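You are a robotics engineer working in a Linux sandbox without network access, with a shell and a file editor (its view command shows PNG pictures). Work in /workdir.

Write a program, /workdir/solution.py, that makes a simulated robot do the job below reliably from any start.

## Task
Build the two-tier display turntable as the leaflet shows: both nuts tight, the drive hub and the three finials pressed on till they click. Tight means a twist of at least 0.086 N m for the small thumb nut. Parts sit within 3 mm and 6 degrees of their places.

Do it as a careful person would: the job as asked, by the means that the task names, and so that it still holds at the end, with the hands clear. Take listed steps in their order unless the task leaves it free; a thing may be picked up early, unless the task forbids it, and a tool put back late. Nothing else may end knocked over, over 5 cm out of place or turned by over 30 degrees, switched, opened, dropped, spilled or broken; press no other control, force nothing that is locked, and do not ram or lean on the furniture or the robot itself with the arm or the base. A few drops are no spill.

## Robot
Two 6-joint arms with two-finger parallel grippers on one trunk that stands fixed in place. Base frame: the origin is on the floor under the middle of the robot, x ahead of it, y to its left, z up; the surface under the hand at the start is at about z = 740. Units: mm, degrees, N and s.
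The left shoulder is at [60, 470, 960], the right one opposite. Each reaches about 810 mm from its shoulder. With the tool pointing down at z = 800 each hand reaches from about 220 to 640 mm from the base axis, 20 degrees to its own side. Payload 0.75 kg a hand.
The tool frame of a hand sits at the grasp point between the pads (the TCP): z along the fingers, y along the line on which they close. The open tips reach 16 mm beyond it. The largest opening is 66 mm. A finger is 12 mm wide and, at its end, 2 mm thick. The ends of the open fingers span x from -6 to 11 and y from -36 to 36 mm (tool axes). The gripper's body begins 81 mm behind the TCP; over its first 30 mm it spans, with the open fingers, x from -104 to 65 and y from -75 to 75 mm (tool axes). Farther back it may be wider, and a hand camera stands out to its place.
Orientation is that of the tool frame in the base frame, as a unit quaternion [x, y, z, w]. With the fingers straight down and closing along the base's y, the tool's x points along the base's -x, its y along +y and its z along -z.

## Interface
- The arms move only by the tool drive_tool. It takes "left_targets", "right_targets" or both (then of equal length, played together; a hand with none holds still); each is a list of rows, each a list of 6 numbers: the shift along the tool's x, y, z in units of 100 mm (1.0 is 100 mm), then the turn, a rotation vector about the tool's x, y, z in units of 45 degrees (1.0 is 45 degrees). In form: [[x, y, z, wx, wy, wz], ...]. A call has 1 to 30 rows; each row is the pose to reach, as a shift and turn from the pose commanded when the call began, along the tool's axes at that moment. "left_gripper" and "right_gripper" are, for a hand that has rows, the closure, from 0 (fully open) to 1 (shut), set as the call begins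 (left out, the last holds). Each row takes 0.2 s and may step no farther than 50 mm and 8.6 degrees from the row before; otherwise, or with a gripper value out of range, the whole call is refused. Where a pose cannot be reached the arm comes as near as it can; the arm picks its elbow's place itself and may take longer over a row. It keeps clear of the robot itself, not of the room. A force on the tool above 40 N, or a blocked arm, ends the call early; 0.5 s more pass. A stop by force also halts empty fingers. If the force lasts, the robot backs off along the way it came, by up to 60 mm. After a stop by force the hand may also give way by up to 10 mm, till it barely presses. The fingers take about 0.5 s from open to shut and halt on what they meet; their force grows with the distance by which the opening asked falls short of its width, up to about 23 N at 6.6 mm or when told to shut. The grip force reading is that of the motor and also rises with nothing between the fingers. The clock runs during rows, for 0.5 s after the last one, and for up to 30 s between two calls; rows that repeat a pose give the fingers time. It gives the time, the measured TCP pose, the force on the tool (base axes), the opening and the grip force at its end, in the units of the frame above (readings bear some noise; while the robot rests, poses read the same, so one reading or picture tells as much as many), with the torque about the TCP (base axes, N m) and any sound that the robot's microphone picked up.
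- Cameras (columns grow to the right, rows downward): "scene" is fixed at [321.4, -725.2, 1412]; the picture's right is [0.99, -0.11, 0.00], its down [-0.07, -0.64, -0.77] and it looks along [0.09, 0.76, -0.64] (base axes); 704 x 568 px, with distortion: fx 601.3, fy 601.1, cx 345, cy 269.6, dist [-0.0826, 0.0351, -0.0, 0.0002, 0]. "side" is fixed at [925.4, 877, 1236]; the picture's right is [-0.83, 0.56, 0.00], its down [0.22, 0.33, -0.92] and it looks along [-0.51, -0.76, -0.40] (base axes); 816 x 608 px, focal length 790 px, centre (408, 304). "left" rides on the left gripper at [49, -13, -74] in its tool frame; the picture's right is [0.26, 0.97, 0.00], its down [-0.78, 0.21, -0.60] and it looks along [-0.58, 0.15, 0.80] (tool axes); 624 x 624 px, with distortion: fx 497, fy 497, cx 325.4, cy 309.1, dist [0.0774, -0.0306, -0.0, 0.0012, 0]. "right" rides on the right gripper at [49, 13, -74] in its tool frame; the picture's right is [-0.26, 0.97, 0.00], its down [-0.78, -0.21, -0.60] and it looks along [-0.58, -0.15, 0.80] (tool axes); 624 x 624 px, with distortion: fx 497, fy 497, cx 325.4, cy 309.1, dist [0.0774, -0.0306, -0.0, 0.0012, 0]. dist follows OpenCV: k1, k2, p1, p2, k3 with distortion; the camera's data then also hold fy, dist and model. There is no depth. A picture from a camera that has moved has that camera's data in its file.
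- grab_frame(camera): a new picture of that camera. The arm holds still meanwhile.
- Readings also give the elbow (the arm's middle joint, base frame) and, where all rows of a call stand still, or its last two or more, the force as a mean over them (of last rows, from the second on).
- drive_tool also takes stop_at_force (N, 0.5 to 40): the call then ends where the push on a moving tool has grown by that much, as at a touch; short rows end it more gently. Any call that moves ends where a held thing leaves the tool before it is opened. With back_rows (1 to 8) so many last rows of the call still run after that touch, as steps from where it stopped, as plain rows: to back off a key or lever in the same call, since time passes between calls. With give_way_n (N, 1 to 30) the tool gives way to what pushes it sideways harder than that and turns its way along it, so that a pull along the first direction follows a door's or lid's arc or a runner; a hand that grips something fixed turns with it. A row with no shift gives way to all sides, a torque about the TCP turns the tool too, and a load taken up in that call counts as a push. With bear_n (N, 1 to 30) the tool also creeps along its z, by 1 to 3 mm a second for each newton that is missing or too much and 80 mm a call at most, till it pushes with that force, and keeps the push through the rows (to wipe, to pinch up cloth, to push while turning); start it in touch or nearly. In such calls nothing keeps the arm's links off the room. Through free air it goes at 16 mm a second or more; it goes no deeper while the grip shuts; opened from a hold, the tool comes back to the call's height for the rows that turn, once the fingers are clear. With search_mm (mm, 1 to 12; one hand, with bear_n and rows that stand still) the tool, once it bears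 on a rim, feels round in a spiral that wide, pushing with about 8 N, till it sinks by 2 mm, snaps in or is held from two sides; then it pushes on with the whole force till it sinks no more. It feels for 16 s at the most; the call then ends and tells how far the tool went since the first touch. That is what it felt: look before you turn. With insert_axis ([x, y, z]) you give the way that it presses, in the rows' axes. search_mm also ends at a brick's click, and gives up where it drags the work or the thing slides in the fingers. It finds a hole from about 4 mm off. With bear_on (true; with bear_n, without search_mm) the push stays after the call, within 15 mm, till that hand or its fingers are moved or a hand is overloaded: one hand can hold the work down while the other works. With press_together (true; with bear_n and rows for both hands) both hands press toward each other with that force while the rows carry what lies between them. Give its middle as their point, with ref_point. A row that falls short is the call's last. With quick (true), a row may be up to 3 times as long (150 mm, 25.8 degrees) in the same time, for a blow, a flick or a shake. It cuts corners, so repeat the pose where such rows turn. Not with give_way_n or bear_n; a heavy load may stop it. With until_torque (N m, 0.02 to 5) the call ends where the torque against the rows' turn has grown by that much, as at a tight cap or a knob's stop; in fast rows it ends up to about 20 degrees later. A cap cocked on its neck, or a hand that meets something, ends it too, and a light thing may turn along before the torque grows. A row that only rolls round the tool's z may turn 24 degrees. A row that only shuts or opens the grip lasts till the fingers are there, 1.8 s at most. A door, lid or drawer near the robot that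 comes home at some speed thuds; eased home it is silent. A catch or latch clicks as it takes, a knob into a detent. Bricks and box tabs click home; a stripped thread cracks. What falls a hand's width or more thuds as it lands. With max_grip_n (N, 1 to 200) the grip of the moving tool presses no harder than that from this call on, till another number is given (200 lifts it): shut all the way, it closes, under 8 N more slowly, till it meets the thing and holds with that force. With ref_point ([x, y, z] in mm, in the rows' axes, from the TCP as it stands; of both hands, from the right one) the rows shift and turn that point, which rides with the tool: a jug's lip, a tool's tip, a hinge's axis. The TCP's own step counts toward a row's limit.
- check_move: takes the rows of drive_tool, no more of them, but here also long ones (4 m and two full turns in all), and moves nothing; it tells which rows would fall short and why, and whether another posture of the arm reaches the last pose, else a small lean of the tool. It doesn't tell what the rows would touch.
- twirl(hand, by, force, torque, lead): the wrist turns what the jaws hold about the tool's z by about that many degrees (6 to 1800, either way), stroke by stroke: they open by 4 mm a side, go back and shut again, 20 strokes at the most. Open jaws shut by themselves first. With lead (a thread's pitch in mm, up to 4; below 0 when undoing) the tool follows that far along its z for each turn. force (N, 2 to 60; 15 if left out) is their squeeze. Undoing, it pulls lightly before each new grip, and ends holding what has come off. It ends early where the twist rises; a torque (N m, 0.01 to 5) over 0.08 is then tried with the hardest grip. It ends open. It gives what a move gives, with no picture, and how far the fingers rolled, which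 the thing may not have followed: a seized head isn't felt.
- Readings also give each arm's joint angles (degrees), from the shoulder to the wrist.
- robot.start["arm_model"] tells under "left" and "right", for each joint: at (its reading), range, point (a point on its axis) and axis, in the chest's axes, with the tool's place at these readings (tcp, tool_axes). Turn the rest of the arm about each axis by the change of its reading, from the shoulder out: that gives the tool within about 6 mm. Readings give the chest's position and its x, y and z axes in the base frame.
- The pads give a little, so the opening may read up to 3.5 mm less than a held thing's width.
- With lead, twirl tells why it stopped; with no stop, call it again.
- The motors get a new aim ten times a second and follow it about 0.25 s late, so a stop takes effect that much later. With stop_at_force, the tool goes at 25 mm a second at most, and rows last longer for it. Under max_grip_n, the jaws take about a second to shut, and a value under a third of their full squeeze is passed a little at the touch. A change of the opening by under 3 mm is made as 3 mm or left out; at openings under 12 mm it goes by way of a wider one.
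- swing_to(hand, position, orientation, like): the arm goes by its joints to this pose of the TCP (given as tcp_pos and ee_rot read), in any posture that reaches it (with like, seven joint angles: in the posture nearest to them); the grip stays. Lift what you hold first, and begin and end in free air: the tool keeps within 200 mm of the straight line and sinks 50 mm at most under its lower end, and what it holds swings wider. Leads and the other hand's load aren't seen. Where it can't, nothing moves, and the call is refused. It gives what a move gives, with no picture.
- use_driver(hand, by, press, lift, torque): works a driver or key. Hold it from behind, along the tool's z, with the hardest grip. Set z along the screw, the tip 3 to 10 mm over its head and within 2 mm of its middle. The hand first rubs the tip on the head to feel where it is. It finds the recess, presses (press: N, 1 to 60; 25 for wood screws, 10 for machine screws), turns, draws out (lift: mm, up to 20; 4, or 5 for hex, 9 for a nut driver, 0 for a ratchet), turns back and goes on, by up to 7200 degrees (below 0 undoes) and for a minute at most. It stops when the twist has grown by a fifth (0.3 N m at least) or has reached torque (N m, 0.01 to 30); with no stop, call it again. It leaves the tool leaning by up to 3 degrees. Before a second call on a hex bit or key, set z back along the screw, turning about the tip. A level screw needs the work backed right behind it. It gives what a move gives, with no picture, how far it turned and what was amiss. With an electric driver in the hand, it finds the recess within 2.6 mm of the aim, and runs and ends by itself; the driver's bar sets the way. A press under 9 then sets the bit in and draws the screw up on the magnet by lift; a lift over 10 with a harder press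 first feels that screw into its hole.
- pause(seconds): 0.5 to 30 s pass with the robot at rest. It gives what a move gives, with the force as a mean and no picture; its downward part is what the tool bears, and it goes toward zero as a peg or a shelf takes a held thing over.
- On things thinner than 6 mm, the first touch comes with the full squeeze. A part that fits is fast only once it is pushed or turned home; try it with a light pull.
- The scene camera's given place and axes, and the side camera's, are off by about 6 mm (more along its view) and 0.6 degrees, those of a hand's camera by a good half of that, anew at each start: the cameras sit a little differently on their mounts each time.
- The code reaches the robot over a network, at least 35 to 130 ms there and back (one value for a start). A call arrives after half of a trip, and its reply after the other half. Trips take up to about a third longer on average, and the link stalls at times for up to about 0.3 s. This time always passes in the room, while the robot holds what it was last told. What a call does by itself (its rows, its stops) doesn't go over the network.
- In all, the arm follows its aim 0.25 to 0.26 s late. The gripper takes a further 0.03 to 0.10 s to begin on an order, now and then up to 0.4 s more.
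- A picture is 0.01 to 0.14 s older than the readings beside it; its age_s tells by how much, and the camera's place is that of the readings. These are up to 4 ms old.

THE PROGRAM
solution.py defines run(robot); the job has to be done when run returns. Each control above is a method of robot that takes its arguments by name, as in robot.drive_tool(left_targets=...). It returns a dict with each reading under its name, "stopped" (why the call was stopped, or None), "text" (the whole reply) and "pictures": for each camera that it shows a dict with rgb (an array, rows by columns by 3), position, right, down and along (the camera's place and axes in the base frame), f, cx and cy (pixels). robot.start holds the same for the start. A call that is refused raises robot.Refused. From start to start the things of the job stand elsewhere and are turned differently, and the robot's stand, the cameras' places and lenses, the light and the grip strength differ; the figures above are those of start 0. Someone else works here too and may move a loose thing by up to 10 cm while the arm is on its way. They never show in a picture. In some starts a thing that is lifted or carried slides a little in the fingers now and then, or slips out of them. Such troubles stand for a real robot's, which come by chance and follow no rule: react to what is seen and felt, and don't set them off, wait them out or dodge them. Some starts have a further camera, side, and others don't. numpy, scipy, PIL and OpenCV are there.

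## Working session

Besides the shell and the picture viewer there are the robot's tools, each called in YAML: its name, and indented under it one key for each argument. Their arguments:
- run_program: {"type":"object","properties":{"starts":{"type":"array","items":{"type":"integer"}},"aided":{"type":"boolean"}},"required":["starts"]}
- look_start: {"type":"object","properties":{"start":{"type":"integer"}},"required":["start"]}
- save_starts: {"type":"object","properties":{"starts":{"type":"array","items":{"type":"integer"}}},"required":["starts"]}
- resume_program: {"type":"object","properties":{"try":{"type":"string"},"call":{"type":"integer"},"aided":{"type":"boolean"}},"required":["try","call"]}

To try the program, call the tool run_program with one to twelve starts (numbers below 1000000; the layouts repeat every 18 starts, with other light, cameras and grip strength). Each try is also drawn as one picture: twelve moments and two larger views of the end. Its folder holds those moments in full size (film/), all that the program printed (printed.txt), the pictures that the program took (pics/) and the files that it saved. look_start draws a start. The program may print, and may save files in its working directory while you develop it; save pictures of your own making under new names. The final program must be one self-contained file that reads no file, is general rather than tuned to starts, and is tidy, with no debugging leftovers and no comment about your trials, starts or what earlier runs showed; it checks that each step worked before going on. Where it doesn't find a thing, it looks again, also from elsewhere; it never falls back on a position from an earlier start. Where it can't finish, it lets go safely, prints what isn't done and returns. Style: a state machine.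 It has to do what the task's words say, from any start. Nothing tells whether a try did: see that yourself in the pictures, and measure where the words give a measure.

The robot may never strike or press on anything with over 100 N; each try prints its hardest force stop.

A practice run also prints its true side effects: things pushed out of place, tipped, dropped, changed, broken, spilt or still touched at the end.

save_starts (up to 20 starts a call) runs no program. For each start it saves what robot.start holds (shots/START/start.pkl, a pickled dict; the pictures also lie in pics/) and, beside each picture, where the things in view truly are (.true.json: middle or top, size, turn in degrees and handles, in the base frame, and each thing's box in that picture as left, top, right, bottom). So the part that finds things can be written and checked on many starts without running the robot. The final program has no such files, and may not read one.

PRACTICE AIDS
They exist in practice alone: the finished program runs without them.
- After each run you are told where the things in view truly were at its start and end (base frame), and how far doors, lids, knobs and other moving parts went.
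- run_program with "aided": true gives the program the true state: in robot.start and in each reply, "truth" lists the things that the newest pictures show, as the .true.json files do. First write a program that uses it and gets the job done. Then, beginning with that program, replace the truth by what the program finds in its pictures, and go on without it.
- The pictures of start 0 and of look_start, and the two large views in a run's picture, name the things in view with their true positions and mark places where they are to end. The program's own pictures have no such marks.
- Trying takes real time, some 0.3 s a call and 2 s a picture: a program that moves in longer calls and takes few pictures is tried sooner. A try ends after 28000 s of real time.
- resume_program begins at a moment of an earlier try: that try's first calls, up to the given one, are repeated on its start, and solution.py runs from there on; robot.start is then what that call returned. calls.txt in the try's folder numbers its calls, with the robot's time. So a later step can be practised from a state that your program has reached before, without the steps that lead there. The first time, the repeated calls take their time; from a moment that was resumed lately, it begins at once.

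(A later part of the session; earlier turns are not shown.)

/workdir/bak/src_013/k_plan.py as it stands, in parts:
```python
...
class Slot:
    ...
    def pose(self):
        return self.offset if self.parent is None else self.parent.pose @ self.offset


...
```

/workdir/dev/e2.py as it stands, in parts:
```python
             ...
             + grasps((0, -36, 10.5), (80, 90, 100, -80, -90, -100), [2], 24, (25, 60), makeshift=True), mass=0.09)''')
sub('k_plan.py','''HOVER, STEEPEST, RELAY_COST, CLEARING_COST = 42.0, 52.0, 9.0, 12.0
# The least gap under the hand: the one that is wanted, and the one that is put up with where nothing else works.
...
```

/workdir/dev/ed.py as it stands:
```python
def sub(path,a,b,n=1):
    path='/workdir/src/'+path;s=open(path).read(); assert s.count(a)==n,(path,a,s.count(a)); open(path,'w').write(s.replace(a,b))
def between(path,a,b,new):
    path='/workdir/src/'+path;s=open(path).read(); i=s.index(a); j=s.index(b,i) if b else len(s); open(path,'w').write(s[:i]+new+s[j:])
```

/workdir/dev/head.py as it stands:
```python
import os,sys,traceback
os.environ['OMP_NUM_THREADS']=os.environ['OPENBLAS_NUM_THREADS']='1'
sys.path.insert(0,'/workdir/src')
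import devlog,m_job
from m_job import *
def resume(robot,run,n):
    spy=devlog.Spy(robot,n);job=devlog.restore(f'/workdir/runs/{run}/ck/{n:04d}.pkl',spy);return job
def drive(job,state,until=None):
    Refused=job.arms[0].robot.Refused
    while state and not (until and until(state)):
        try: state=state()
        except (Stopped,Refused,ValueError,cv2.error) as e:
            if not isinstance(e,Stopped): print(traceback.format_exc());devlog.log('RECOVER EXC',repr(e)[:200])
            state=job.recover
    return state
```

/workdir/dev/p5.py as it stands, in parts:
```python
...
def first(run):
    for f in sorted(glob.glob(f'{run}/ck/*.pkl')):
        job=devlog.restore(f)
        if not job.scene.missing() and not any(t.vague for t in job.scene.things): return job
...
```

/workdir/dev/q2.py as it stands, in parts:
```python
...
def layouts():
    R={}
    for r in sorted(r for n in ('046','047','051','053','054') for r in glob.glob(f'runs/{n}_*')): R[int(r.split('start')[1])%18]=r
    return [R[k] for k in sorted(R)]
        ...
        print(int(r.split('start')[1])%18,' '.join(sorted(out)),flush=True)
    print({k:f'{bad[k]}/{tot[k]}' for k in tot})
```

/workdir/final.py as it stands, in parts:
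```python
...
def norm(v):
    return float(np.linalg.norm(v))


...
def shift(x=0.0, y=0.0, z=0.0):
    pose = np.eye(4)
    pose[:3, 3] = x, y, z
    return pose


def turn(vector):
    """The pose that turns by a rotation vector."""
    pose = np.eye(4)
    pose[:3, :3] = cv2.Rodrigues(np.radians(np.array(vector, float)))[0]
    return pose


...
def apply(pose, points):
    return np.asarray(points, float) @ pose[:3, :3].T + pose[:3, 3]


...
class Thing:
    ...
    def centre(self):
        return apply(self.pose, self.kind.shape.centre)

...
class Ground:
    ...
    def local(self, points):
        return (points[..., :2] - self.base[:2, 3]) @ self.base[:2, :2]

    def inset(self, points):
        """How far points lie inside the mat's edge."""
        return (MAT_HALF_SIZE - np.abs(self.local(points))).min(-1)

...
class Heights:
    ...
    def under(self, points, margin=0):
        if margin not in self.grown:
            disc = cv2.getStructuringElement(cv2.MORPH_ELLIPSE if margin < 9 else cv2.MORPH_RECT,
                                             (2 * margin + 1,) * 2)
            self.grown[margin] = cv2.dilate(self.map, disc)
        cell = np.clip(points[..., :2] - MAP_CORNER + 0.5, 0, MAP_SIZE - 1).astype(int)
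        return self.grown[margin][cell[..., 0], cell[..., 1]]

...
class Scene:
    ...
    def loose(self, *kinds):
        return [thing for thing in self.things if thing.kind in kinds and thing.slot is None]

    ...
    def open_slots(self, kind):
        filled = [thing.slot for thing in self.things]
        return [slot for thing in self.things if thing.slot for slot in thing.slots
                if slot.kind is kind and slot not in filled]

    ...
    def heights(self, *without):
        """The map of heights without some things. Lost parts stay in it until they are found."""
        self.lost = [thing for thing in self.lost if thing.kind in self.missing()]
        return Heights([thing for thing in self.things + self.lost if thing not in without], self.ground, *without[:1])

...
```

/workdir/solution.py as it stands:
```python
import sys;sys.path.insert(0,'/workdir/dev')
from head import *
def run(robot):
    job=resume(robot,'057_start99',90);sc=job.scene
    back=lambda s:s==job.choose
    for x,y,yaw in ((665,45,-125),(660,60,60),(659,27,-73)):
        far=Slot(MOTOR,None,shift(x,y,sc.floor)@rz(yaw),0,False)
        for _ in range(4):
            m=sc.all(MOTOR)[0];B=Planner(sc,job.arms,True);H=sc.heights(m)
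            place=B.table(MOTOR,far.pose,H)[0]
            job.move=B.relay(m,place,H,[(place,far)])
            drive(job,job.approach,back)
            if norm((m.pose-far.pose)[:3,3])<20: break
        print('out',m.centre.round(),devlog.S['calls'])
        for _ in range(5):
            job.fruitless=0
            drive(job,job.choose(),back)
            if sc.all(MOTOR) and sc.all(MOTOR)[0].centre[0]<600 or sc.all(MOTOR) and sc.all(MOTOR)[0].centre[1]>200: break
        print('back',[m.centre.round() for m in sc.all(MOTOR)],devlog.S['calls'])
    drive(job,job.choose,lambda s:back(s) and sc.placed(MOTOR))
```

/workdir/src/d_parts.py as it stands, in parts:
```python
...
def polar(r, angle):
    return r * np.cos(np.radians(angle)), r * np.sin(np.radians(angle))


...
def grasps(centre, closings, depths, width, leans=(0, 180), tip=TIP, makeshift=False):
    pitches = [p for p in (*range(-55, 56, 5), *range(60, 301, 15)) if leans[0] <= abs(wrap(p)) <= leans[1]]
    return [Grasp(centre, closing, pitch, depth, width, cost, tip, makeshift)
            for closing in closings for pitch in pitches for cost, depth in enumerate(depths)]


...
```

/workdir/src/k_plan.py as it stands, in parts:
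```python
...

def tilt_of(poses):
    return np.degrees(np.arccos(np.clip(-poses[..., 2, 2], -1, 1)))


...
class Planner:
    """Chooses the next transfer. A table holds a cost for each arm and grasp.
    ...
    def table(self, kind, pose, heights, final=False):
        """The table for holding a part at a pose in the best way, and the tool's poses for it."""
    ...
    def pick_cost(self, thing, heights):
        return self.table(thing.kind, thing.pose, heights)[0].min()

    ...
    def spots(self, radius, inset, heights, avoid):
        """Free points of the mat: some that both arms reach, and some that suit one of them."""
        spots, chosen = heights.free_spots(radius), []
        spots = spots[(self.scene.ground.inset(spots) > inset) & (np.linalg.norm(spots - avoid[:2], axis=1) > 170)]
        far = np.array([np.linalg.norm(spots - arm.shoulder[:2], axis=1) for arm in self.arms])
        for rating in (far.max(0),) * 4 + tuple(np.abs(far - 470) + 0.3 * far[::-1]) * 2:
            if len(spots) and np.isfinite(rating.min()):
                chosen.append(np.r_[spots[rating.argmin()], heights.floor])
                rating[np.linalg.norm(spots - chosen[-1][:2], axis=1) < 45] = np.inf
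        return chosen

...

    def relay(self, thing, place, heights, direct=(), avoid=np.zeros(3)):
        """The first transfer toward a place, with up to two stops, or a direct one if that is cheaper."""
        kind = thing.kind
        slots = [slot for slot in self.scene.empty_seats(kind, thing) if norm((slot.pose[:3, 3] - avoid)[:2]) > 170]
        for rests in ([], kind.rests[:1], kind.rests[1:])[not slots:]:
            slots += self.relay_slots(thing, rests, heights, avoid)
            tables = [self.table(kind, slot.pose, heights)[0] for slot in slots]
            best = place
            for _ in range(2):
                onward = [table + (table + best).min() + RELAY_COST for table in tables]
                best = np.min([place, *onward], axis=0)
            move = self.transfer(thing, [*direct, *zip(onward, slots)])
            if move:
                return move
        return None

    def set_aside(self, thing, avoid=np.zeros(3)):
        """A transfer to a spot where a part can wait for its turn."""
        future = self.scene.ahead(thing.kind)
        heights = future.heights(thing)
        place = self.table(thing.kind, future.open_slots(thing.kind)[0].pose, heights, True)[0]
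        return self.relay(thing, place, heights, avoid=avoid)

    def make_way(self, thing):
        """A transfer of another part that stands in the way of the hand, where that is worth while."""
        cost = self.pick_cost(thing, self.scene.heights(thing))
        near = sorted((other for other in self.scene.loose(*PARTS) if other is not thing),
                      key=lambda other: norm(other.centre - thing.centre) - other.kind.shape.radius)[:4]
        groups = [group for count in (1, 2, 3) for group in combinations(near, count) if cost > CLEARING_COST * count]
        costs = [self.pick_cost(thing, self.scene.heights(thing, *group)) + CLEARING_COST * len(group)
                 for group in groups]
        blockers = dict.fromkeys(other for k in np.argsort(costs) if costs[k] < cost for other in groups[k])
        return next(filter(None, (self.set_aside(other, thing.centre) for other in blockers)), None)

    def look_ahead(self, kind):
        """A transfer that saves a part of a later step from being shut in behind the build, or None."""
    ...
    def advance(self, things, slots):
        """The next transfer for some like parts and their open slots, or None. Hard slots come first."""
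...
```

resume_program:
  try: "057_start99"
  call: 90

```text
start 99: the program ran to its end; ended at 600 s after 262 calls; force stops 0; side effects: none; picture: runs/058_start99/film.png
truly, at the start (base frame, mm): green gear motor middle [571.0, -35.0, 767.0], turned -166.0 degrees; roller bracket middle [339.0, 443.0, 766.0], turned -4.0 degrees; orange roller middle [365.0, -15.0, 762.0], turned 166.0 degrees; roller bracket middle [627.0, 282.0, 766.0], turned 150.0 degrees; orange roller middle [365.0, -73.0, 762.0], turned 166.0 degrees; roller bracket middle [324.0, 488.0, 766.0], turned 87.0 degrees; orange roller middle [365.0, -131.0, 762.0], turned 166.0 degrees; roller bracket middle [306.0, 384.0, 766.0], turned -95.0 degrees; orange roller middle [365.0, -189.0, 762.0], turned 166.0 degrees; black platter middle [519.0, 467.0, 768.0], turned -92.0 degrees; pillar middle [505.0, -10.0, 788.0], turned -90.0 degrees; pillar middle [505.0, -60.0, 788.0], turned -90.0 degrees; pillar middle [505.0, -110.0, 788.0], turned -90.0 degrees; white upper tier middle [595.0, -170.0, 771.0], turned -90.0 degrees; small thumb nut middle [320.0, -224.0, 755.0], turned -101.0 degrees; small thumb nut middle [481.0, -221.0, 755.0], turned 21.0 degrees
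truly, at the end (base frame, mm): green gear motor middle [491.0, 115.0, 779.0], turned -89.0 degrees; roller bracket middle [339.0, 443.0, 766.0], turned -4.0 degrees; orange roller middle [365.0, -15.0, 762.0], turned 166.0 degrees; roller bracket middle [627.0, 282.0, 766.0], turned 150.0 degrees; orange roller middle [365.0, -73.0, 762.0], turned 166.0 degrees; roller bracket middle [324.0, 488.0, 766.0], turned 87.0 degrees; orange roller middle [365.0, -131.0, 762.0], turned 166.0 degrees; roller bracket middle [306.0, 384.0, 766.0], turned -95.0 degrees; orange roller middle [365.0, -189.0, 762.0], turned 166.0 degrees; black platter middle [519.0, 467.0, 768.0], turned -92.0 degrees; pillar middle [505.0, -10.0, 788.0], turned -90.0 degrees; pillar middle [505.0, -60.0, 788.0], turned -90.0 degrees; pillar middle [505.0, -110.0, 788.0], turned -90.0 degrees; white upper tier middle [595.0, -170.0, 771.0], turned -90.0 degrees; small thumb nut middle [320.0, -224.0, 755.0], turned -101.0 degrees; small thumb nut middle [481.0, -221.0, 755.0], turned 21.0 degrees
out [657.  51. 768.] 125
back [array([336., 118., 768.])] 151
out [670.  54. 768.] 176
back [array([316.,  75., 768.])] 231
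out [649.  23. 768.] 286
back [array([337., 120., 768.])] 319
```

```bash
cd /workdir; grep -v "step\|creep\|again\|patch" runs/058_start99/log.txt | cut -c1-170; ls runs/058_start99/dbg | tr '\n' ' '
```

```text
[90 0s 7r] plan motor [316.  75. 767.] left to [665.  45. 750.] False costs 4.7 6.3 tilt 35
[94 198s 21r] relocate motor 0.63 363 [-0.5   0.75  1.55 -0.33 -0.45  0.04]
[98 202s 25r] relocate motor 0.64 356 [ 0.13 -0.03 -0.17 -0.04 -0.04  0.02]
[102 205s 28r] grip at [-0.34  0.8 ]
[103 207s 30r] gripped 22.9 24
[109 218s 42r] held 0.75 [ 0.01 -0.1  -0.39  0.25 -0.01  0.56]
[112 220s 46r] held 0.74 [ 0.02 -0.   -0.03  0.01  0.02  0.05]
[120 227s 54r] inserted [1.18 0.88]
[125 233s 81r] plan motor [657.  51. 768.] left to [339. 131. 750.] False costs 4.7 14.3 tilt 40
[127 256s 98r] relocate motor 0.67 354 [-0.29  0.44 -0.21 -0.34  0.2   0.12]
[132 260s 101r] relocate motor 0.62 337 [ 0.24 -0.1  -0.12 -0.07 -0.06  0.04]
[134 262s 102r] grip at [-0.07  1.18]
[135 264s 103r] gripped 22.9 24
[141 275s 115r] held 0.84 [ 0.02 -0.1  -0.58 -0.05 -0.18 -0.66]
[144 277s 118r] held 0.83 [ 0.04 -0.04 -0.12 -0.03  0.08 -0.01]
[147 280s 122r] inserted [1.08 1.81]
[151 284s 133r] plan motor [336. 118. 768.] left to [660.  60. 750.] False costs 5.5 5.4 tilt 40
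[154 304s 147r] relocate motor 0.61 310 [ 0.21  0.19 -0.65  0.13  0.22  0.05]
[157 306s 150r] relocate motor 0.62 271 [-0.04  0.24  0.41 -0.03  0.04 -0.  ]
[159 308s 151r] grip at [-0.15  0.17]
[160 309s 152r] gripped 4.7 7
[165 318s 165r] held 0.7 [-0.25 -0.02  0.8   0.4  -0.19  1.09]
[168 320s 168r] held 0.7 [-0.03  0.05  0.05  0.07  0.05  0.  ]
[171 323s 172r] inserted [0.69 1.  ]
[176 329s 200r] plan motor [670.  54. 768.] left to [346. 122. 750.] False costs 5.5 14.4 tilt 40
[178 353s 216r] relocate motor 0.66 304 [ 0.52  0.44  0.22  0.2  -0.2   1.02]
[183 357s 220r] relocate motor 0.63 278 [ 0.41 -0.24  0.26 -0.09 -0.08  0.01]
[186 360s 222r] grip at [-0.02  1.19]
[187 361s 224r] gripped 4.7 7
[191 366s 229r] REPLY drive_tool stopped in row 5 (left hand): the held thing left the tool; the commanded pose is now the measured one ['stopped in row 5 (left hand): th
[191 366s 229r] RECOVER
[193 369s 230r] LOSE motor [662.  55. 877.]
[200 377s 237r] anchor base 0.86 983 [0.08 0.3  0.15 0.   0.02 0.01]
[204 385s 246r] found motor  [632.  67. 768.] [-0. -0. 84.]
[204 385s 253r] plan motor [632.  67. 768.] left to [322.  84. 750.] False costs 3.8 13.4 tilt 35
[206 396s 261r] relocate motor 0.61 316 [ 0.25  0.03  0.3   0.03 -0.01  0.  ]
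[209 398s 263r] relocate motor 0.62 309 [-0.04  0.13  0.18 -0.01  0.05 -0.01]
[212 400s 265r] grip at [-0.47  0.56]
[213 402s 267r] gripped 48.0 49.3
[219 413s 280r] held 0.73 [-0.04  0.02  0.24 -0.06  0.   -0.15]
[222 415s 283r] held 0.73 [ 0.04 -0.01 -0.06 -0.01  0.02 -0.  ]
[226 419s 289r] inserted [1.16 1.29]
[231 425s 301r] plan motor [316.  75. 768.] left to [328. 129. 750.] False costs 0.0 30.9 tilt 0
[233 436s 311r] relocate motor 0.59 328 [-0.1   0.34 -0.52 -0.11  0.17  0.03]
[236 438s 313r] relocate motor 0.59 329 [-0.   -0.35  0.2   0.01  0.03  0.03]
[239 441s 316r] grip at [-1.04  1.16]
[240 443s 317r] gripped 48.0 49.3
[245 450s 327r] held 0.72 [ 0.16  0.07 -0.04  0.07 -0.07 -0.08]
[248 452s 330r] held 0.72 [ 0.    0.    0.01  0.03  0.02 -0.01]
[252 456s 334r] inserted [0.56 0.26]
[257 461s 344r] plan motor [335. 120. 768.] left to [659.  27. 750.] False costs 8.6 13.3 tilt 55
[259 474s 353r] relocate motor 0.59 277 [ 0.11  0.7   0.43 -0.14  0.1   0.15]
[263 476s 357r] relocate motor 0.58 273 [ 0.24  0.01  0.19  0.02 -0.07 -0.04]
[268 481s 360r] grip at [0.37 1.09]
[269 483s 362r] gripped 7.8 7
[275 495s 377r] held 0.59 [1.04 0.07 1.19 0.12 0.25 0.1 ]
[278 497s 380r] held 0.59 [ 0.03  0.02 -0.02 -0.03  0.06 -0.03]
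[281 500s 383r] inserted [0.97 1.07]
[286 506s 409r] plan motor [649.  23. 768.] left to [328. 129. 750.] False costs 13.4 18.1 tilt 55
[288 529s 422r] relocate motor 0.59 272 [-0.55  0.3  -0.25 -0.25  0.33  0.18]
[296 536s 428r] relocate motor 0.53 329 [ 0.15 -0.56  0.29 -0.02 -0.06 -0.14]
[301 540s 431r] grip at [0.05 1.2 ]
[302 542s 434r] gripped 5.0 7
[308 554s 449r] held 0.64 [ 0.07  0.05  0.11 -0.34  0.   -0.44]
[311 556s 452r] held 0.64 [ 0.01  0.01 -0.03 -0.04  0.03 -0.02]
[315 560s 456r] inserted [0.69 2.47]
[319 564s 461r] plan motor [337. 120. 768.] left to [491. 129. 762.] True costs 0.1 0.4 tilt 1
[321 570s 466r] relocate motor 0.62 329 [ 0.44 -0.66 -0.08  0.12  0.47 -0.35]
[324 572s 468r] relocate motor 0.62 329 [-0.45  0.15  0.11  0.02  0.04  0.  ]
[327 575s 470r] grip at [0.11 0.96]
[328 577s 472r] gripped 48.0 49.3
[333 583s 480r] held 0.67 [-0.36 -0.02  0.08 -0.15  0.18  0.26]
[333 583s 480r] anchor base 0.87 381 [-0.01 -0.26  0.36  0.    0.07  0.  ]
[336 585s 483r] held 0.68 [ 0.01 -0.   -0.   -0.02 -0.04  0.02]
[336 585s 483r] anchor base 0.85 368 [-0.29 -0.1   0.42  0.01  0.08 -0.05]
[346 594s 494r] inserted [-0.11  0.46]
[352 600s 501r] anchor base 0.84 512 [0.78 0.41 0.48 0.04 0.05 0.07]
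[352 600s 501r] gauge motor 0.63 282 [ 0.12 -0.3   0.25] [ 0.02 -0.05  0.59]
0094_relocate.jpg 0098_relocate.jpg 0109_held.jpg 0112_held.jpg 0127_relocate.jpg 0132_relocate.jpg 0141_held.jpg 0144_held.jpg 0154_relocate.jpg 0157_relocate.jpg 0165_held.jpg 0168_held.jpg 0178_relocate.jpg 0183_relocate.jpg 0200_anchor.jpg 0206_relocate.jpg 0209_relocate.jpg 0219_held.jpg 0222_held.jpg 0233_relocate.jpg 0236_relocate.jpg 0245_held.jpg 0248_held.jpg 0259_relocate.jpg 0263_relocate.jpg 0275_held.jpg 0278_held.jpg 0288_relocate.jpg 0296_relocate.jpg 0308_held.jpg 0311_held.jpg 0321_relocate.jpg 0324_relocate.jpg 0333_anchor.jpg 0333_held.jpg 0336_anchor.jpg 0336_held.jpg 0352_anchor.jpg 0352_gauge.jpg 
```

```bash
cd /workdir; export OMP_NUM_THREADS=1; grep "^\[19[123] " runs/058_start99/log.txt | cut -c1-400; cat > dev/q7.py <<'E'
from q5 import *
def chain(job,kind):
    sc=job.scene;P,B=(Planner(sc,job.arms,g) for g in (False,True));out=[];saved=[(t,t.pose,t.slot,t.assessed) for t in sc.things]
    for k in range(12):
        slots,th=sc.open_slots(kind),sc.loose(kind)
        if not slots: break
        Q=P;tr=P.look_ahead(kind) or P.advance(th,slots)
        if tr is None: Q=B;tr=B.advance(th,slots)
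        if tr is None: out.append('FAIL');break
        out.append(('BOLD-' if Q is B else '')+tr.thing.kind.name[:3]+'*'*(not tr.slot.final));do(job,Q,tr)
    else: out.append('LOOP')
    for t,p,s,a in saved: t.pose,t.slot,t.assessed=p,s,a
    return out
def do(job,Q,tr):
    K=tr.thing.kind;c,T=Q.table(K,tr.slot.pose,job.scene.heights(tr.thing))
    tr.thing.pose=T[job.arms.index(tr.arm),K.grasps.index(tr.grasp)]@inv(tr.grasp.pose)
    if tr.slot.final: tr.thing.slot=tr.slot
rng=np.random.default_rng(int(sys.argv[1])+10);tot=collections.Counter();bad=collections.Counter()
for r in layouts()[int(sys.argv[1])::2]:
    job=first(r);sc=job.scene;P,B=(Planner(sc,job.arms,g) for g in (False,True));L=int(r.split('start')[1])%18;seq=[]
    for kind,*_ in STEPS:
        for k in range(16):
            if not sc.open_slots(kind): break
            Q=P;tr=P.look_ahead(kind) or P.advance(sc.loose(kind),sc.open_slots(kind))
            if tr is None: Q=B;tr=B.advance(sc.loose(kind),sc.open_slots(kind))
            t=tr.thing;seq.append('BOLD-'*(Q is B)+t.kind.name[:3]+'*'*(not tr.slot.final))
            if t.kind in (NUT,HUB,BRACKET,FINIAL):
                p0,c=t.pose,t.centre;H=sc.heights(t);n=0
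                for _ in range(100):
                    t.pose=shift(*(c+[*polar(rng.uniform(50,100),rng.uniform(0,360)),0]))@rz(rng.uniform(-10,10))@shift(*-c)@p0
                    if H.under(apply(t.pose,t.kind.skin),4).max()>sc.floor+1 or sc.ground.inset(t.centre)<5: continue
                    n+=1;tot[t.kind.name]+=1
                    if P.pick_cost(t,sc.heights(t))>14:
                        o=chain(job,kind)
                        if o[-1] in('FAIL','LOOP'): bad[t.kind.name]+=1;print('  ',L,t.kind.name,c.round(),'>',t.centre.round(),sc.ground.local(t.centre).round(),' '.join(o),flush=True)
                    if n==10: break
                t.pose=p0
            do(job,Q,tr)
    print(L,' '.join(s for s in seq if '*' in s or 'BOLD' in s),flush=True)
print({k:f'{bad[k]}/{tot[k]}' for k in tot})
E
(python dev/q7.py 0 > /tmp/q0.txt 2>&1 & python dev/q7.py 1 > /tmp/q1.txt 2>&1; wait); cat /tmp/q0.txt /tmp/q1.txt
```

```text
[191 366s 229r] REPLY drive_tool stopped in row 5 (left hand): the held thing left the tool; the commanded pose is now the measured one ['stopped in row 5 (left hand): the held thing left the tool; the commanded pose is now the measured one']
[191 366s 229r] RECOVER
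[193 369s 230r] LOSE motor [662.  55. 877.]
Still running in the background as job /tmp/bash_jobs.1000/c7121bf73a57 (pid 9294).
```

```bash
cat /tmp/q0.txt /tmp/q1.txt
```

```text
0 mot* mot* rol*
2 fin* mot* tie*
4 hub* tie*
6 mot* nut* hub* tie*
   8 finial [671. 126. 761.] > [677.  41. 761.] [ 182. -262.] fin fin FAIL
8 
   10 nut [613. -61. 758.] > [675. -22. 758.] [182. -10.] FAIL
   10 nut [613. -61. 758.] > [679. -14. 758.] [186.  -2.] FAIL
10 mot*
   12 nut [583.  48. 757.] > [660.  -4. 757.] [ 165. -202.] nut FAIL
   12 nut [583.  48. 757.] > [596. -30. 757.] [ 101. -227.] nut pil* pil* fin* rol* rol* rol* rol* rol* rol* rol* rol* LOOP
12 mot* tie* fin* fin*
14 mot*
   16 hub [563.   9. 754.] > [634. -41. 754.] [ 141. -223.] pil* pil* pil* pil* pil* pil* pil* pil* pil* pil* pil* pil* LOOP
   16 hub [563.   9. 754.] > [638.  -9. 754.] [ 145. -191.] FAIL
   16 hub [563.   9. 754.] > [622. -46. 754.] [ 129. -228.] pil* pil* pil* pil* pil* pil* pil* pil* pil* pil* pil* pil* LOOP
   16 finial [606. -11. 757.] > [672.  30. 757.] [ 179. -151.] fin fin FAIL
   16 finial [606. -11. 757.] > [656.  11. 757.] [ 163. -171.] fin fin FAIL
   16 finial [606. -11. 757.] > [669. -48. 757.] [ 176. -230.] fin fin FAIL
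   16 finial [606. -11. 757.] > [600.  79. 757.] [ 107. -103.] fin fin FAIL
16 fin* mot* pil* tie*
{'nut': '4/190', 'hub': '3/110', 'bracket': '0/360', 'finial': '5/310'}
1 
3 mot* hub* bra* tie* fin*
5 fin* mot* nut* pil* hub* tie* fin*
7 fin* tie* fin*
9 mot* nut* tie* fin* fin*
11 mot* tie* fin*
13 fin* pil* mot* nut* hub* tie*
15 fin* nut* tie* fin* fin*
   17 nut [ 618. -110.  755.] > [675. -47. 755.] [ 184. -338.] FAIL
   17 finial [661.  81. 758.] > [688.   3. 758.] [ 197. -289.] fin FAIL
   17 finial [661.  81. 758.] > [663.   5. 758.] [ 172. -286.] fin FAIL
   17 finial [661.  81. 758.] > [690.  19. 758.] [ 200. -273.] fin FAIL
17 mot* nut*
{'nut': '1/230', 'hub': '0/120', 'bracket': '0/370', 'finial': '3/390'}
```

```bash
cd /workdir; export OMP_NUM_THREADS=1; cat > dev/q8.py <<'E'
from q5 import *
src=open('dev/q7.py').read();exec(src[:src.index('rng=')])
L,K,x,y=int(sys.argv[1]),eval(sys.argv[2]),float(sys.argv[3]),float(sys.argv[4])
job=first(layouts()[L]);sc=job.scene;P,B=(Planner(sc,job.arms,g) for g in (False,True))
for kind,*_ in STEPS:
    while sc.open_slots(kind):
        Q=P;tr=P.look_ahead(kind) or P.advance(sc.loose(kind),sc.open_slots(kind));t=tr.thing
        if t.kind is K and norm(t.centre[:2]-[x,y])<101:
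            t.pose=shift(*([x,y]-t.centre[:2]))@t.pose;devlog.S['loud']=True
            print([(o.kind.name[:3],o.centre[:2].round().tolist()) for o in sc.loose(*PARTS)])
            print(chain(job,kind));sys.exit()
        do(job,Q,tr)
E
python dev/q8.py 16 HUB 622 -46 > /tmp/q0.txt & python dev/q8.py 12 NUT 596 -30 > /tmp/q1.txt; wait; cat /tmp/q0.txt /tmp/q1.txt
```

```text
[('tie', [597.0, -128.0]), ('pla', [534.0, 516.0]), ('bra', [349.0, 506.0]), ('bra', [478.0, 310.0]), ('bra', [325.0, 327.0]), ('bra', [434.0, 328.0]), ('hub', [622.0, -46.0]), ('rol', [367.0, -146.0]), ('rol', [367.0, -88.0]), ('rol', [368.0, -30.0]), ('rol', [368.0, 28.0]), ('fin', [606.0, -11.0]), ('fin', [315.0, 0.0]), ('fin', [319.0, 95.0]), ('pil', [508.0, -17.0]), ('pil', [508.0, -67.0]), ('pil', [430.0, -130.0])]
plan pillar [508. -67. 787.] left to [356. 336. 756.] False costs 7.4 26.7 tilt 50
plan pillar [508. -17. 787.] left to [469. -35. 756.] False costs 7.4 27.7 tilt 50
plan tier [ 597. -128.  770.] right to [508. -17. 761.] False costs 1.4 14.7 tilt 20
plan hub [622. -46. 754.] right to [315.  60. 748.] False costs 8.0 15.9 tilt 40
plan hub [315.  60. 755.] left to [494. 183. 785.] True costs 0.4 0.1 tilt 5
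['pil*', 'pil*', 'tie*', 'hub*', 'hub']
[('tie', [601.0, -113.0]), ('pla', [527.0, 549.0]), ('bra', [325.0, 425.0]), ('bra', [518.0, 335.0]), ('bra', [386.0, 365.0]), ('bra', [364.0, 135.0]), ('hub', [353.0, 213.0]), ('rol', [371.0, -134.0]), ('rol', [371.0, -76.0]), ('rol', [370.0, -18.0]), ('rol', [369.0, 39.0]), ('nut', [596.0, -30.0]), ('nut', [662.0, 176.0]), ('fin', [365.0, -204.0]), ('fin', [496.0, -158.0]), ('fin', [312.0, 21.0]), ('pil', [510.0, -4.0]), ('pil', [511.0, -54.0]), ('pil', [510.0, 46.0])]
plan nut [662. 176. 758.] left to [464. 182. 783.] True costs 3.2 2.5 tilt 30
plan pillar [511. -54. 790.] left to [369. 334. 760.] False costs 6.3 27.9 tilt 45
plan finial [ 496. -158.  760.] right to [335.   0. 752.] False costs 0.1 10.1 tilt 5
plan tier [ 601. -113.  772.] right to [ 465. -140.  752.] False costs 1.5 27.6 tilt 20
plan nut [596. -30. 757.] right to [320. -35. 752.] False costs 4.5 12.8 tilt 35
plan nut [320. -35. 758.] left to [522. 182. 783.] True costs 0.3 0.0 tilt 0
['nut', 'pil*', 'fin*', 'tie*', 'nut*', 'nut']
```

```bash
cd /workdir; export OMP_NUM_THREADS=1; cat > dev/q8.py <<'E'
from q5 import *
import io,contextlib
src=open('dev/q7.py').read();exec(src[:src.index('rng=')])
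L,K,x,y=int(sys.argv[1]),eval(sys.argv[2]),float(sys.argv[3]),float(sys.argv[4]);rng=np.random.default_rng(0)
job=first(layouts()[L]);sc=job.scene;P,B=(Planner(sc,job.arms,g) for g in (False,True))
for kind,*_ in STEPS:
    while sc.open_slots(kind):
        Q=P;tr=P.look_ahead(kind) or P.advance(sc.loose(kind),sc.open_slots(kind));t=tr.thing
        if t.kind is K and norm(t.centre[:2]-[x,y])<101:
          print([(o.kind.name[:3],o.centre[:2].round().tolist()) for o in sc.loose(*PARTS)])
          for k in range(6):
            c=t.centre;t.pose=shift(*([x,y]+rng.uniform(-.5,.5,2)),c[2])@rz(rng.uniform(-10,10))@shift(*-c)@t.pose;devlog.S['loud']=True
            with contextlib.redirect_stdout(io.StringIO()) as f: o=chain(job,kind)
            print(o,flush=True)
            if o[-1]=='LOOP': print(f.getvalue());break
          sys.exit()
        do(job,Q,tr)
E
timeout 560 python dev/q8.py 16 HUB 634 -41 > /tmp/q0.txt & timeout 560 python dev/q8.py 12 NUT 596 -30 > /tmp/q1.txt; wait; cat /tmp/q0.txt /tmp/q1.txt
```

```text
[('tie', [597.0, -128.0]), ('pla', [534.0, 516.0]), ('bra', [349.0, 506.0]), ('bra', [478.0, 310.0]), ('bra', [325.0, 327.0]), ('bra', [434.0, 328.0]), ('hub', [563.0, 9.0]), ('rol', [367.0, -146.0]), ('rol', [367.0, -88.0]), ('rol', [368.0, -30.0]), ('rol', [368.0, 28.0]), ('fin', [606.0, -11.0]), ('fin', [315.0, 0.0]), ('fin', [319.0, 95.0]), ('pil', [508.0, -17.0]), ('pil', [508.0, -67.0]), ('pil', [430.0, -130.0])]
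['pil*', 'pil*', 'pil*', 'pil*', 'pil*', 'pil*', 'pil*', 'pil*', 'pil*', 'pil*', 'pil*', 'pil*', 'LOOP']
plan pillar [508. -67. 787.] left to [356. 336. 756.] False costs 7.4 26.7 tilt 50
plan pillar [ 430. -130.  756.] right to [ 449. -164.  756.] False costs 0.5 22.2 tilt 0
plan pillar [ 430. -130.  756.] right to [ 449. -164.  756.] False costs 0.5 22.2 tilt 0
plan pillar [ 430. -130.  756.] right to [ 449. -164.  756.] False costs 0.5 22.2 tilt 0
plan pillar [ 430. -130.  756.] right to [ 449. -164.  756.] False costs 0.5 22.2 tilt 0
plan pillar [ 430. -130.  756.] right to [ 449. -164.  756.] False costs 0.5 22.2 tilt 0
plan pillar [ 430. -130.  756.] right to [ 449. -164.  756.] False costs 0.5 22.2 tilt 0
plan pillar [ 430. -130.  756.] right to [ 449. -164.  756.] False costs 0.5 22.2 tilt 0
plan pillar [ 430. -130.  756.] right to [ 449. -164.  756.] False costs 0.5 22.2 tilt 0
plan pillar [ 430. -130.  756.] right to [ 449. -164.  756.] False costs 0.5 22.2 tilt 0
plan pillar [ 430. -130.  756.] right to [ 449. -164.  756.] False costs 0.5 22.2 tilt 0
plan pillar [ 430. -130.  756.] right to [ 449. -164.  756.] False costs 0.5 22.2 tilt 0

[('tie', [601.0, -113.0]), ('pla', [527.0, 549.0]), ('bra', [325.0, 425.0]), ('bra', [518.0, 335.0]), ('bra', [386.0, 365.0]), ('bra', [364.0, 135.0]), ('hub', [353.0, 213.0]), ('rol', [371.0, -134.0]), ('rol', [371.0, -76.0]), ('rol', [370.0, -18.0]), ('rol', [369.0, 39.0]), ('nut', [583.0, 48.0]), ('nut', [662.0, 176.0]), ('fin', [365.0, -204.0]), ('fin', [496.0, -158.0]), ('fin', [312.0, 21.0]), ('pil', [510.0, -4.0]), ('pil', [511.0, -54.0]), ('pil', [510.0, 46.0])]
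['nut', 'pil*', 'pil*', 'pil*', 'nut']
['nut', 'pil*', 'fin*', 'tie*', 'nut*', 'nut']
['nut', 'pil*', 'fin*', 'tie*', 'nut*', 'nut']
['nut', 'pil*', 'pil*', 'pil*', 'nut']
['nut', 'pil*', 'pil*', 'fin*', 'rol*', 'rol*', 'rol*', 'rol*', 'rol*', 'rol*', 'rol*', 'rol*', 'LOOP']
plan nut [662. 176. 758.] left to [464. 182. 783.] True costs 3.2 2.5 tilt 30
plan pillar [511. -54. 790.] left to [369. 334. 760.] False costs 6.3 27.9 tilt 45
plan pillar [510.  -4. 790.] right to [ 454. -159.  760.] False costs 7.5 27.1 tilt 50
plan finial [ 496. -158.  760.] right to [335.   0. 752.] False costs 0.1 10.1 tilt 5
plan roller [370. -18. 764.] right to [370. -18. 764.] False costs 0.0 9.9 tilt 0
plan roller [370. -18. 764.] right to [370. -18. 764.] False costs 0.0 9.9 tilt 0
plan roller [370. -18. 764.] right to [370. -18. 764.] False costs 0.0 9.9 tilt 0
plan roller [370. -18. 764.] right to [370. -18. 764.] False costs 0.0 9.9 tilt 0
plan roller [370. -18. 764.] right to [370. -18. 764.] False costs 0.0 9.9 tilt 0
plan roller [370. -18. 764.] right to [370. -18. 764.] False costs 0.0 9.9 tilt 0
plan roller [370. -18. 764.] right to [370. -18. 764.] False costs 0.0 9.9 tilt 0
plan roller [370. -18. 764.] right to [370. -18. 764.] False costs 0.0 9.9 tilt 0
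```

```bash
cd /workdir; export OMP_NUM_THREADS=1; cat > dev/e3.py <<'E'
from ed import *
sub('k_plan.py','''def tilt_of(poses):''','''def outside(points, zone):
    """Whether points lie outside a round zone, which is given as x, y and radius."""
    return np.linalg.norm(points[..., :2] - zone[:2], axis=-1) > zone[2]


def tilt_of(poses):''')
sub('k_plan.py','(np.linalg.norm(spots - avoid[:2], axis=1) > 170)','outside(spots, avoid)')
sub('k_plan.py','norm((slot.pose[:3, 3] - avoid)[:2]) > 170','outside(slot.pose[:3, 3], avoid)')
sub('k_plan.py','avoid=np.zeros(3)','avoid=(0, 0, 0)',2)
sub('k_plan.py','"""A transfer to a spot where a part can wait for its turn."""','"""A transfer to a spot, outside the zone to avoid, where a part can wait for its turn."""')
sub('k_plan.py','''        blockers = dict.fromkeys(other for k in np.argsort(costs) if costs[k] < cost for other in groups[k])
        return next(filter(None, (self.set_aside(other, thing.centre) for other in blockers)), None)''','''        zones = {other: (*thing.centre[:2], max(170, norm(other.centre - thing.centre) + 30))
                 for k in np.argsort(costs) if costs[k] < cost for other in groups[k]}
        return next(filter(None, (self.set_aside(other, zone) for other, zone in zones.items())), None)''')
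E
python dev/e3.py; timeout 560 python dev/q8.py 16 HUB 634 -41 > /tmp/q0.txt & timeout 560 python dev/q8.py 12 NUT 596 -30 > /tmp/q1.txt; wait; tail -n +2 /tmp/q0.txt /tmp/q1.txt
```

```text
==> /tmp/q0.txt <==
['pil*', 'pil*', 'pil*', 'tie*', 'hub*', 'hub']
['pil*', 'fin*', 'rol*', 'rol*', 'tie*', 'hub*', 'hub']
['pil*', 'fin*', 'rol*', 'rol*', 'tie*', 'hub*', 'hub']
['pil*', 'fin*', 'rol*', 'rol*', 'tie*', 'hub*', 'hub']
['pil*', 'pil*', 'pil*', 'tie*', 'hub*', 'hub']
['fin*', 'pil*', 'pil*', 'tie*', 'hub*', 'hub']

==> /tmp/q1.txt <==
['nut', 'pil*', 'pil*', 'pil*', 'nut']
['nut', 'pil*', 'fin*', 'tie*', 'nut*', 'nut']
['nut', 'pil*', 'fin*', 'tie*', 'nut*', 'nut']
['nut', 'pil*', 'pil*', 'pil*', 'nut']
['nut', 'pil*', 'pil*', 'fin*', 'rol*', 'rol*', 'tie*', 'nut*', 'nut']
['nut', 'pil*', 'pil*', 'fin*', 'rol*', 'rol*', 'tie*', 'nut*', 'nut']
```

```bash
cd /workdir; export OMP_NUM_THREADS=1; timeout 570 python dev/p5.py 0 7 1 > /tmp/q0.txt 2>&1 & timeout 570 python dev/p5.py 1 7 1 > /tmp/q1.txt 2>&1; wait; sort -V /tmp/q0.txt /tmp/q1.txt; python dev/build.py /workdir/solution.py; cp -r src bak/src_059; cp solution.py bak/solution_059.py
```

```text
L0 046_start54 [1.5 2.4] 22s 
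L0 047_start54 [0.3 2.9] 21s 
L0 051_start72 [-0.9  0.1] 22s 
L1 046_start55 [-0.9 -1.9] 16s 
L1 051_start73 [ 2.5 -0.8] 17s 
L2 046_start56 [ 0.8 -1.3] 30s 
L2 051_start74 [ 1.6 -2.2] 29s 
L3 046_start57 [ 1.1 -1.7] 33s 
L3 051_start75 [ 0.5 -2.8] 33s 
L4 046_start58 [0.8 0.9] 28s 
L5 046_start59 [1.5 1.8] 38s 
L6 046_start60 [1.2 2.2] 34s 
L7 046_start61 [ 2.7 -2.6] 25s 
L8 047_start62 [2.3 0.1] 17s 
L9 047_start63 [1.5 0.8] 30s 
L10 047_start64 [ 1.8 -2.4] 22s nut:r35/14>35/5
L10 051_start82 [ 1.7 -2.9] 27s BOLD-nut:r30/17>30/3
L11 047_start65 [ 1.8 -0.3] 26s 
L12 047_start66 [2.1 2.3] 27s 
L13 047_start67 [ 2.  -0.4] 32s 
L14 047_start68 [ 1.6 -2.4] 21s mot*:l30/12>30/3
L15 051_start69 [1.2 0.6] 30s 
L16 051_start70 [0.2 2. ] 30s fin:l40/12>40/6
L17 051_start71 [ 3.  -0.9] 27s fin:l45/12>45/8 fin:l50/15>50/10
unused: []
undefined: []
2796 lines
```

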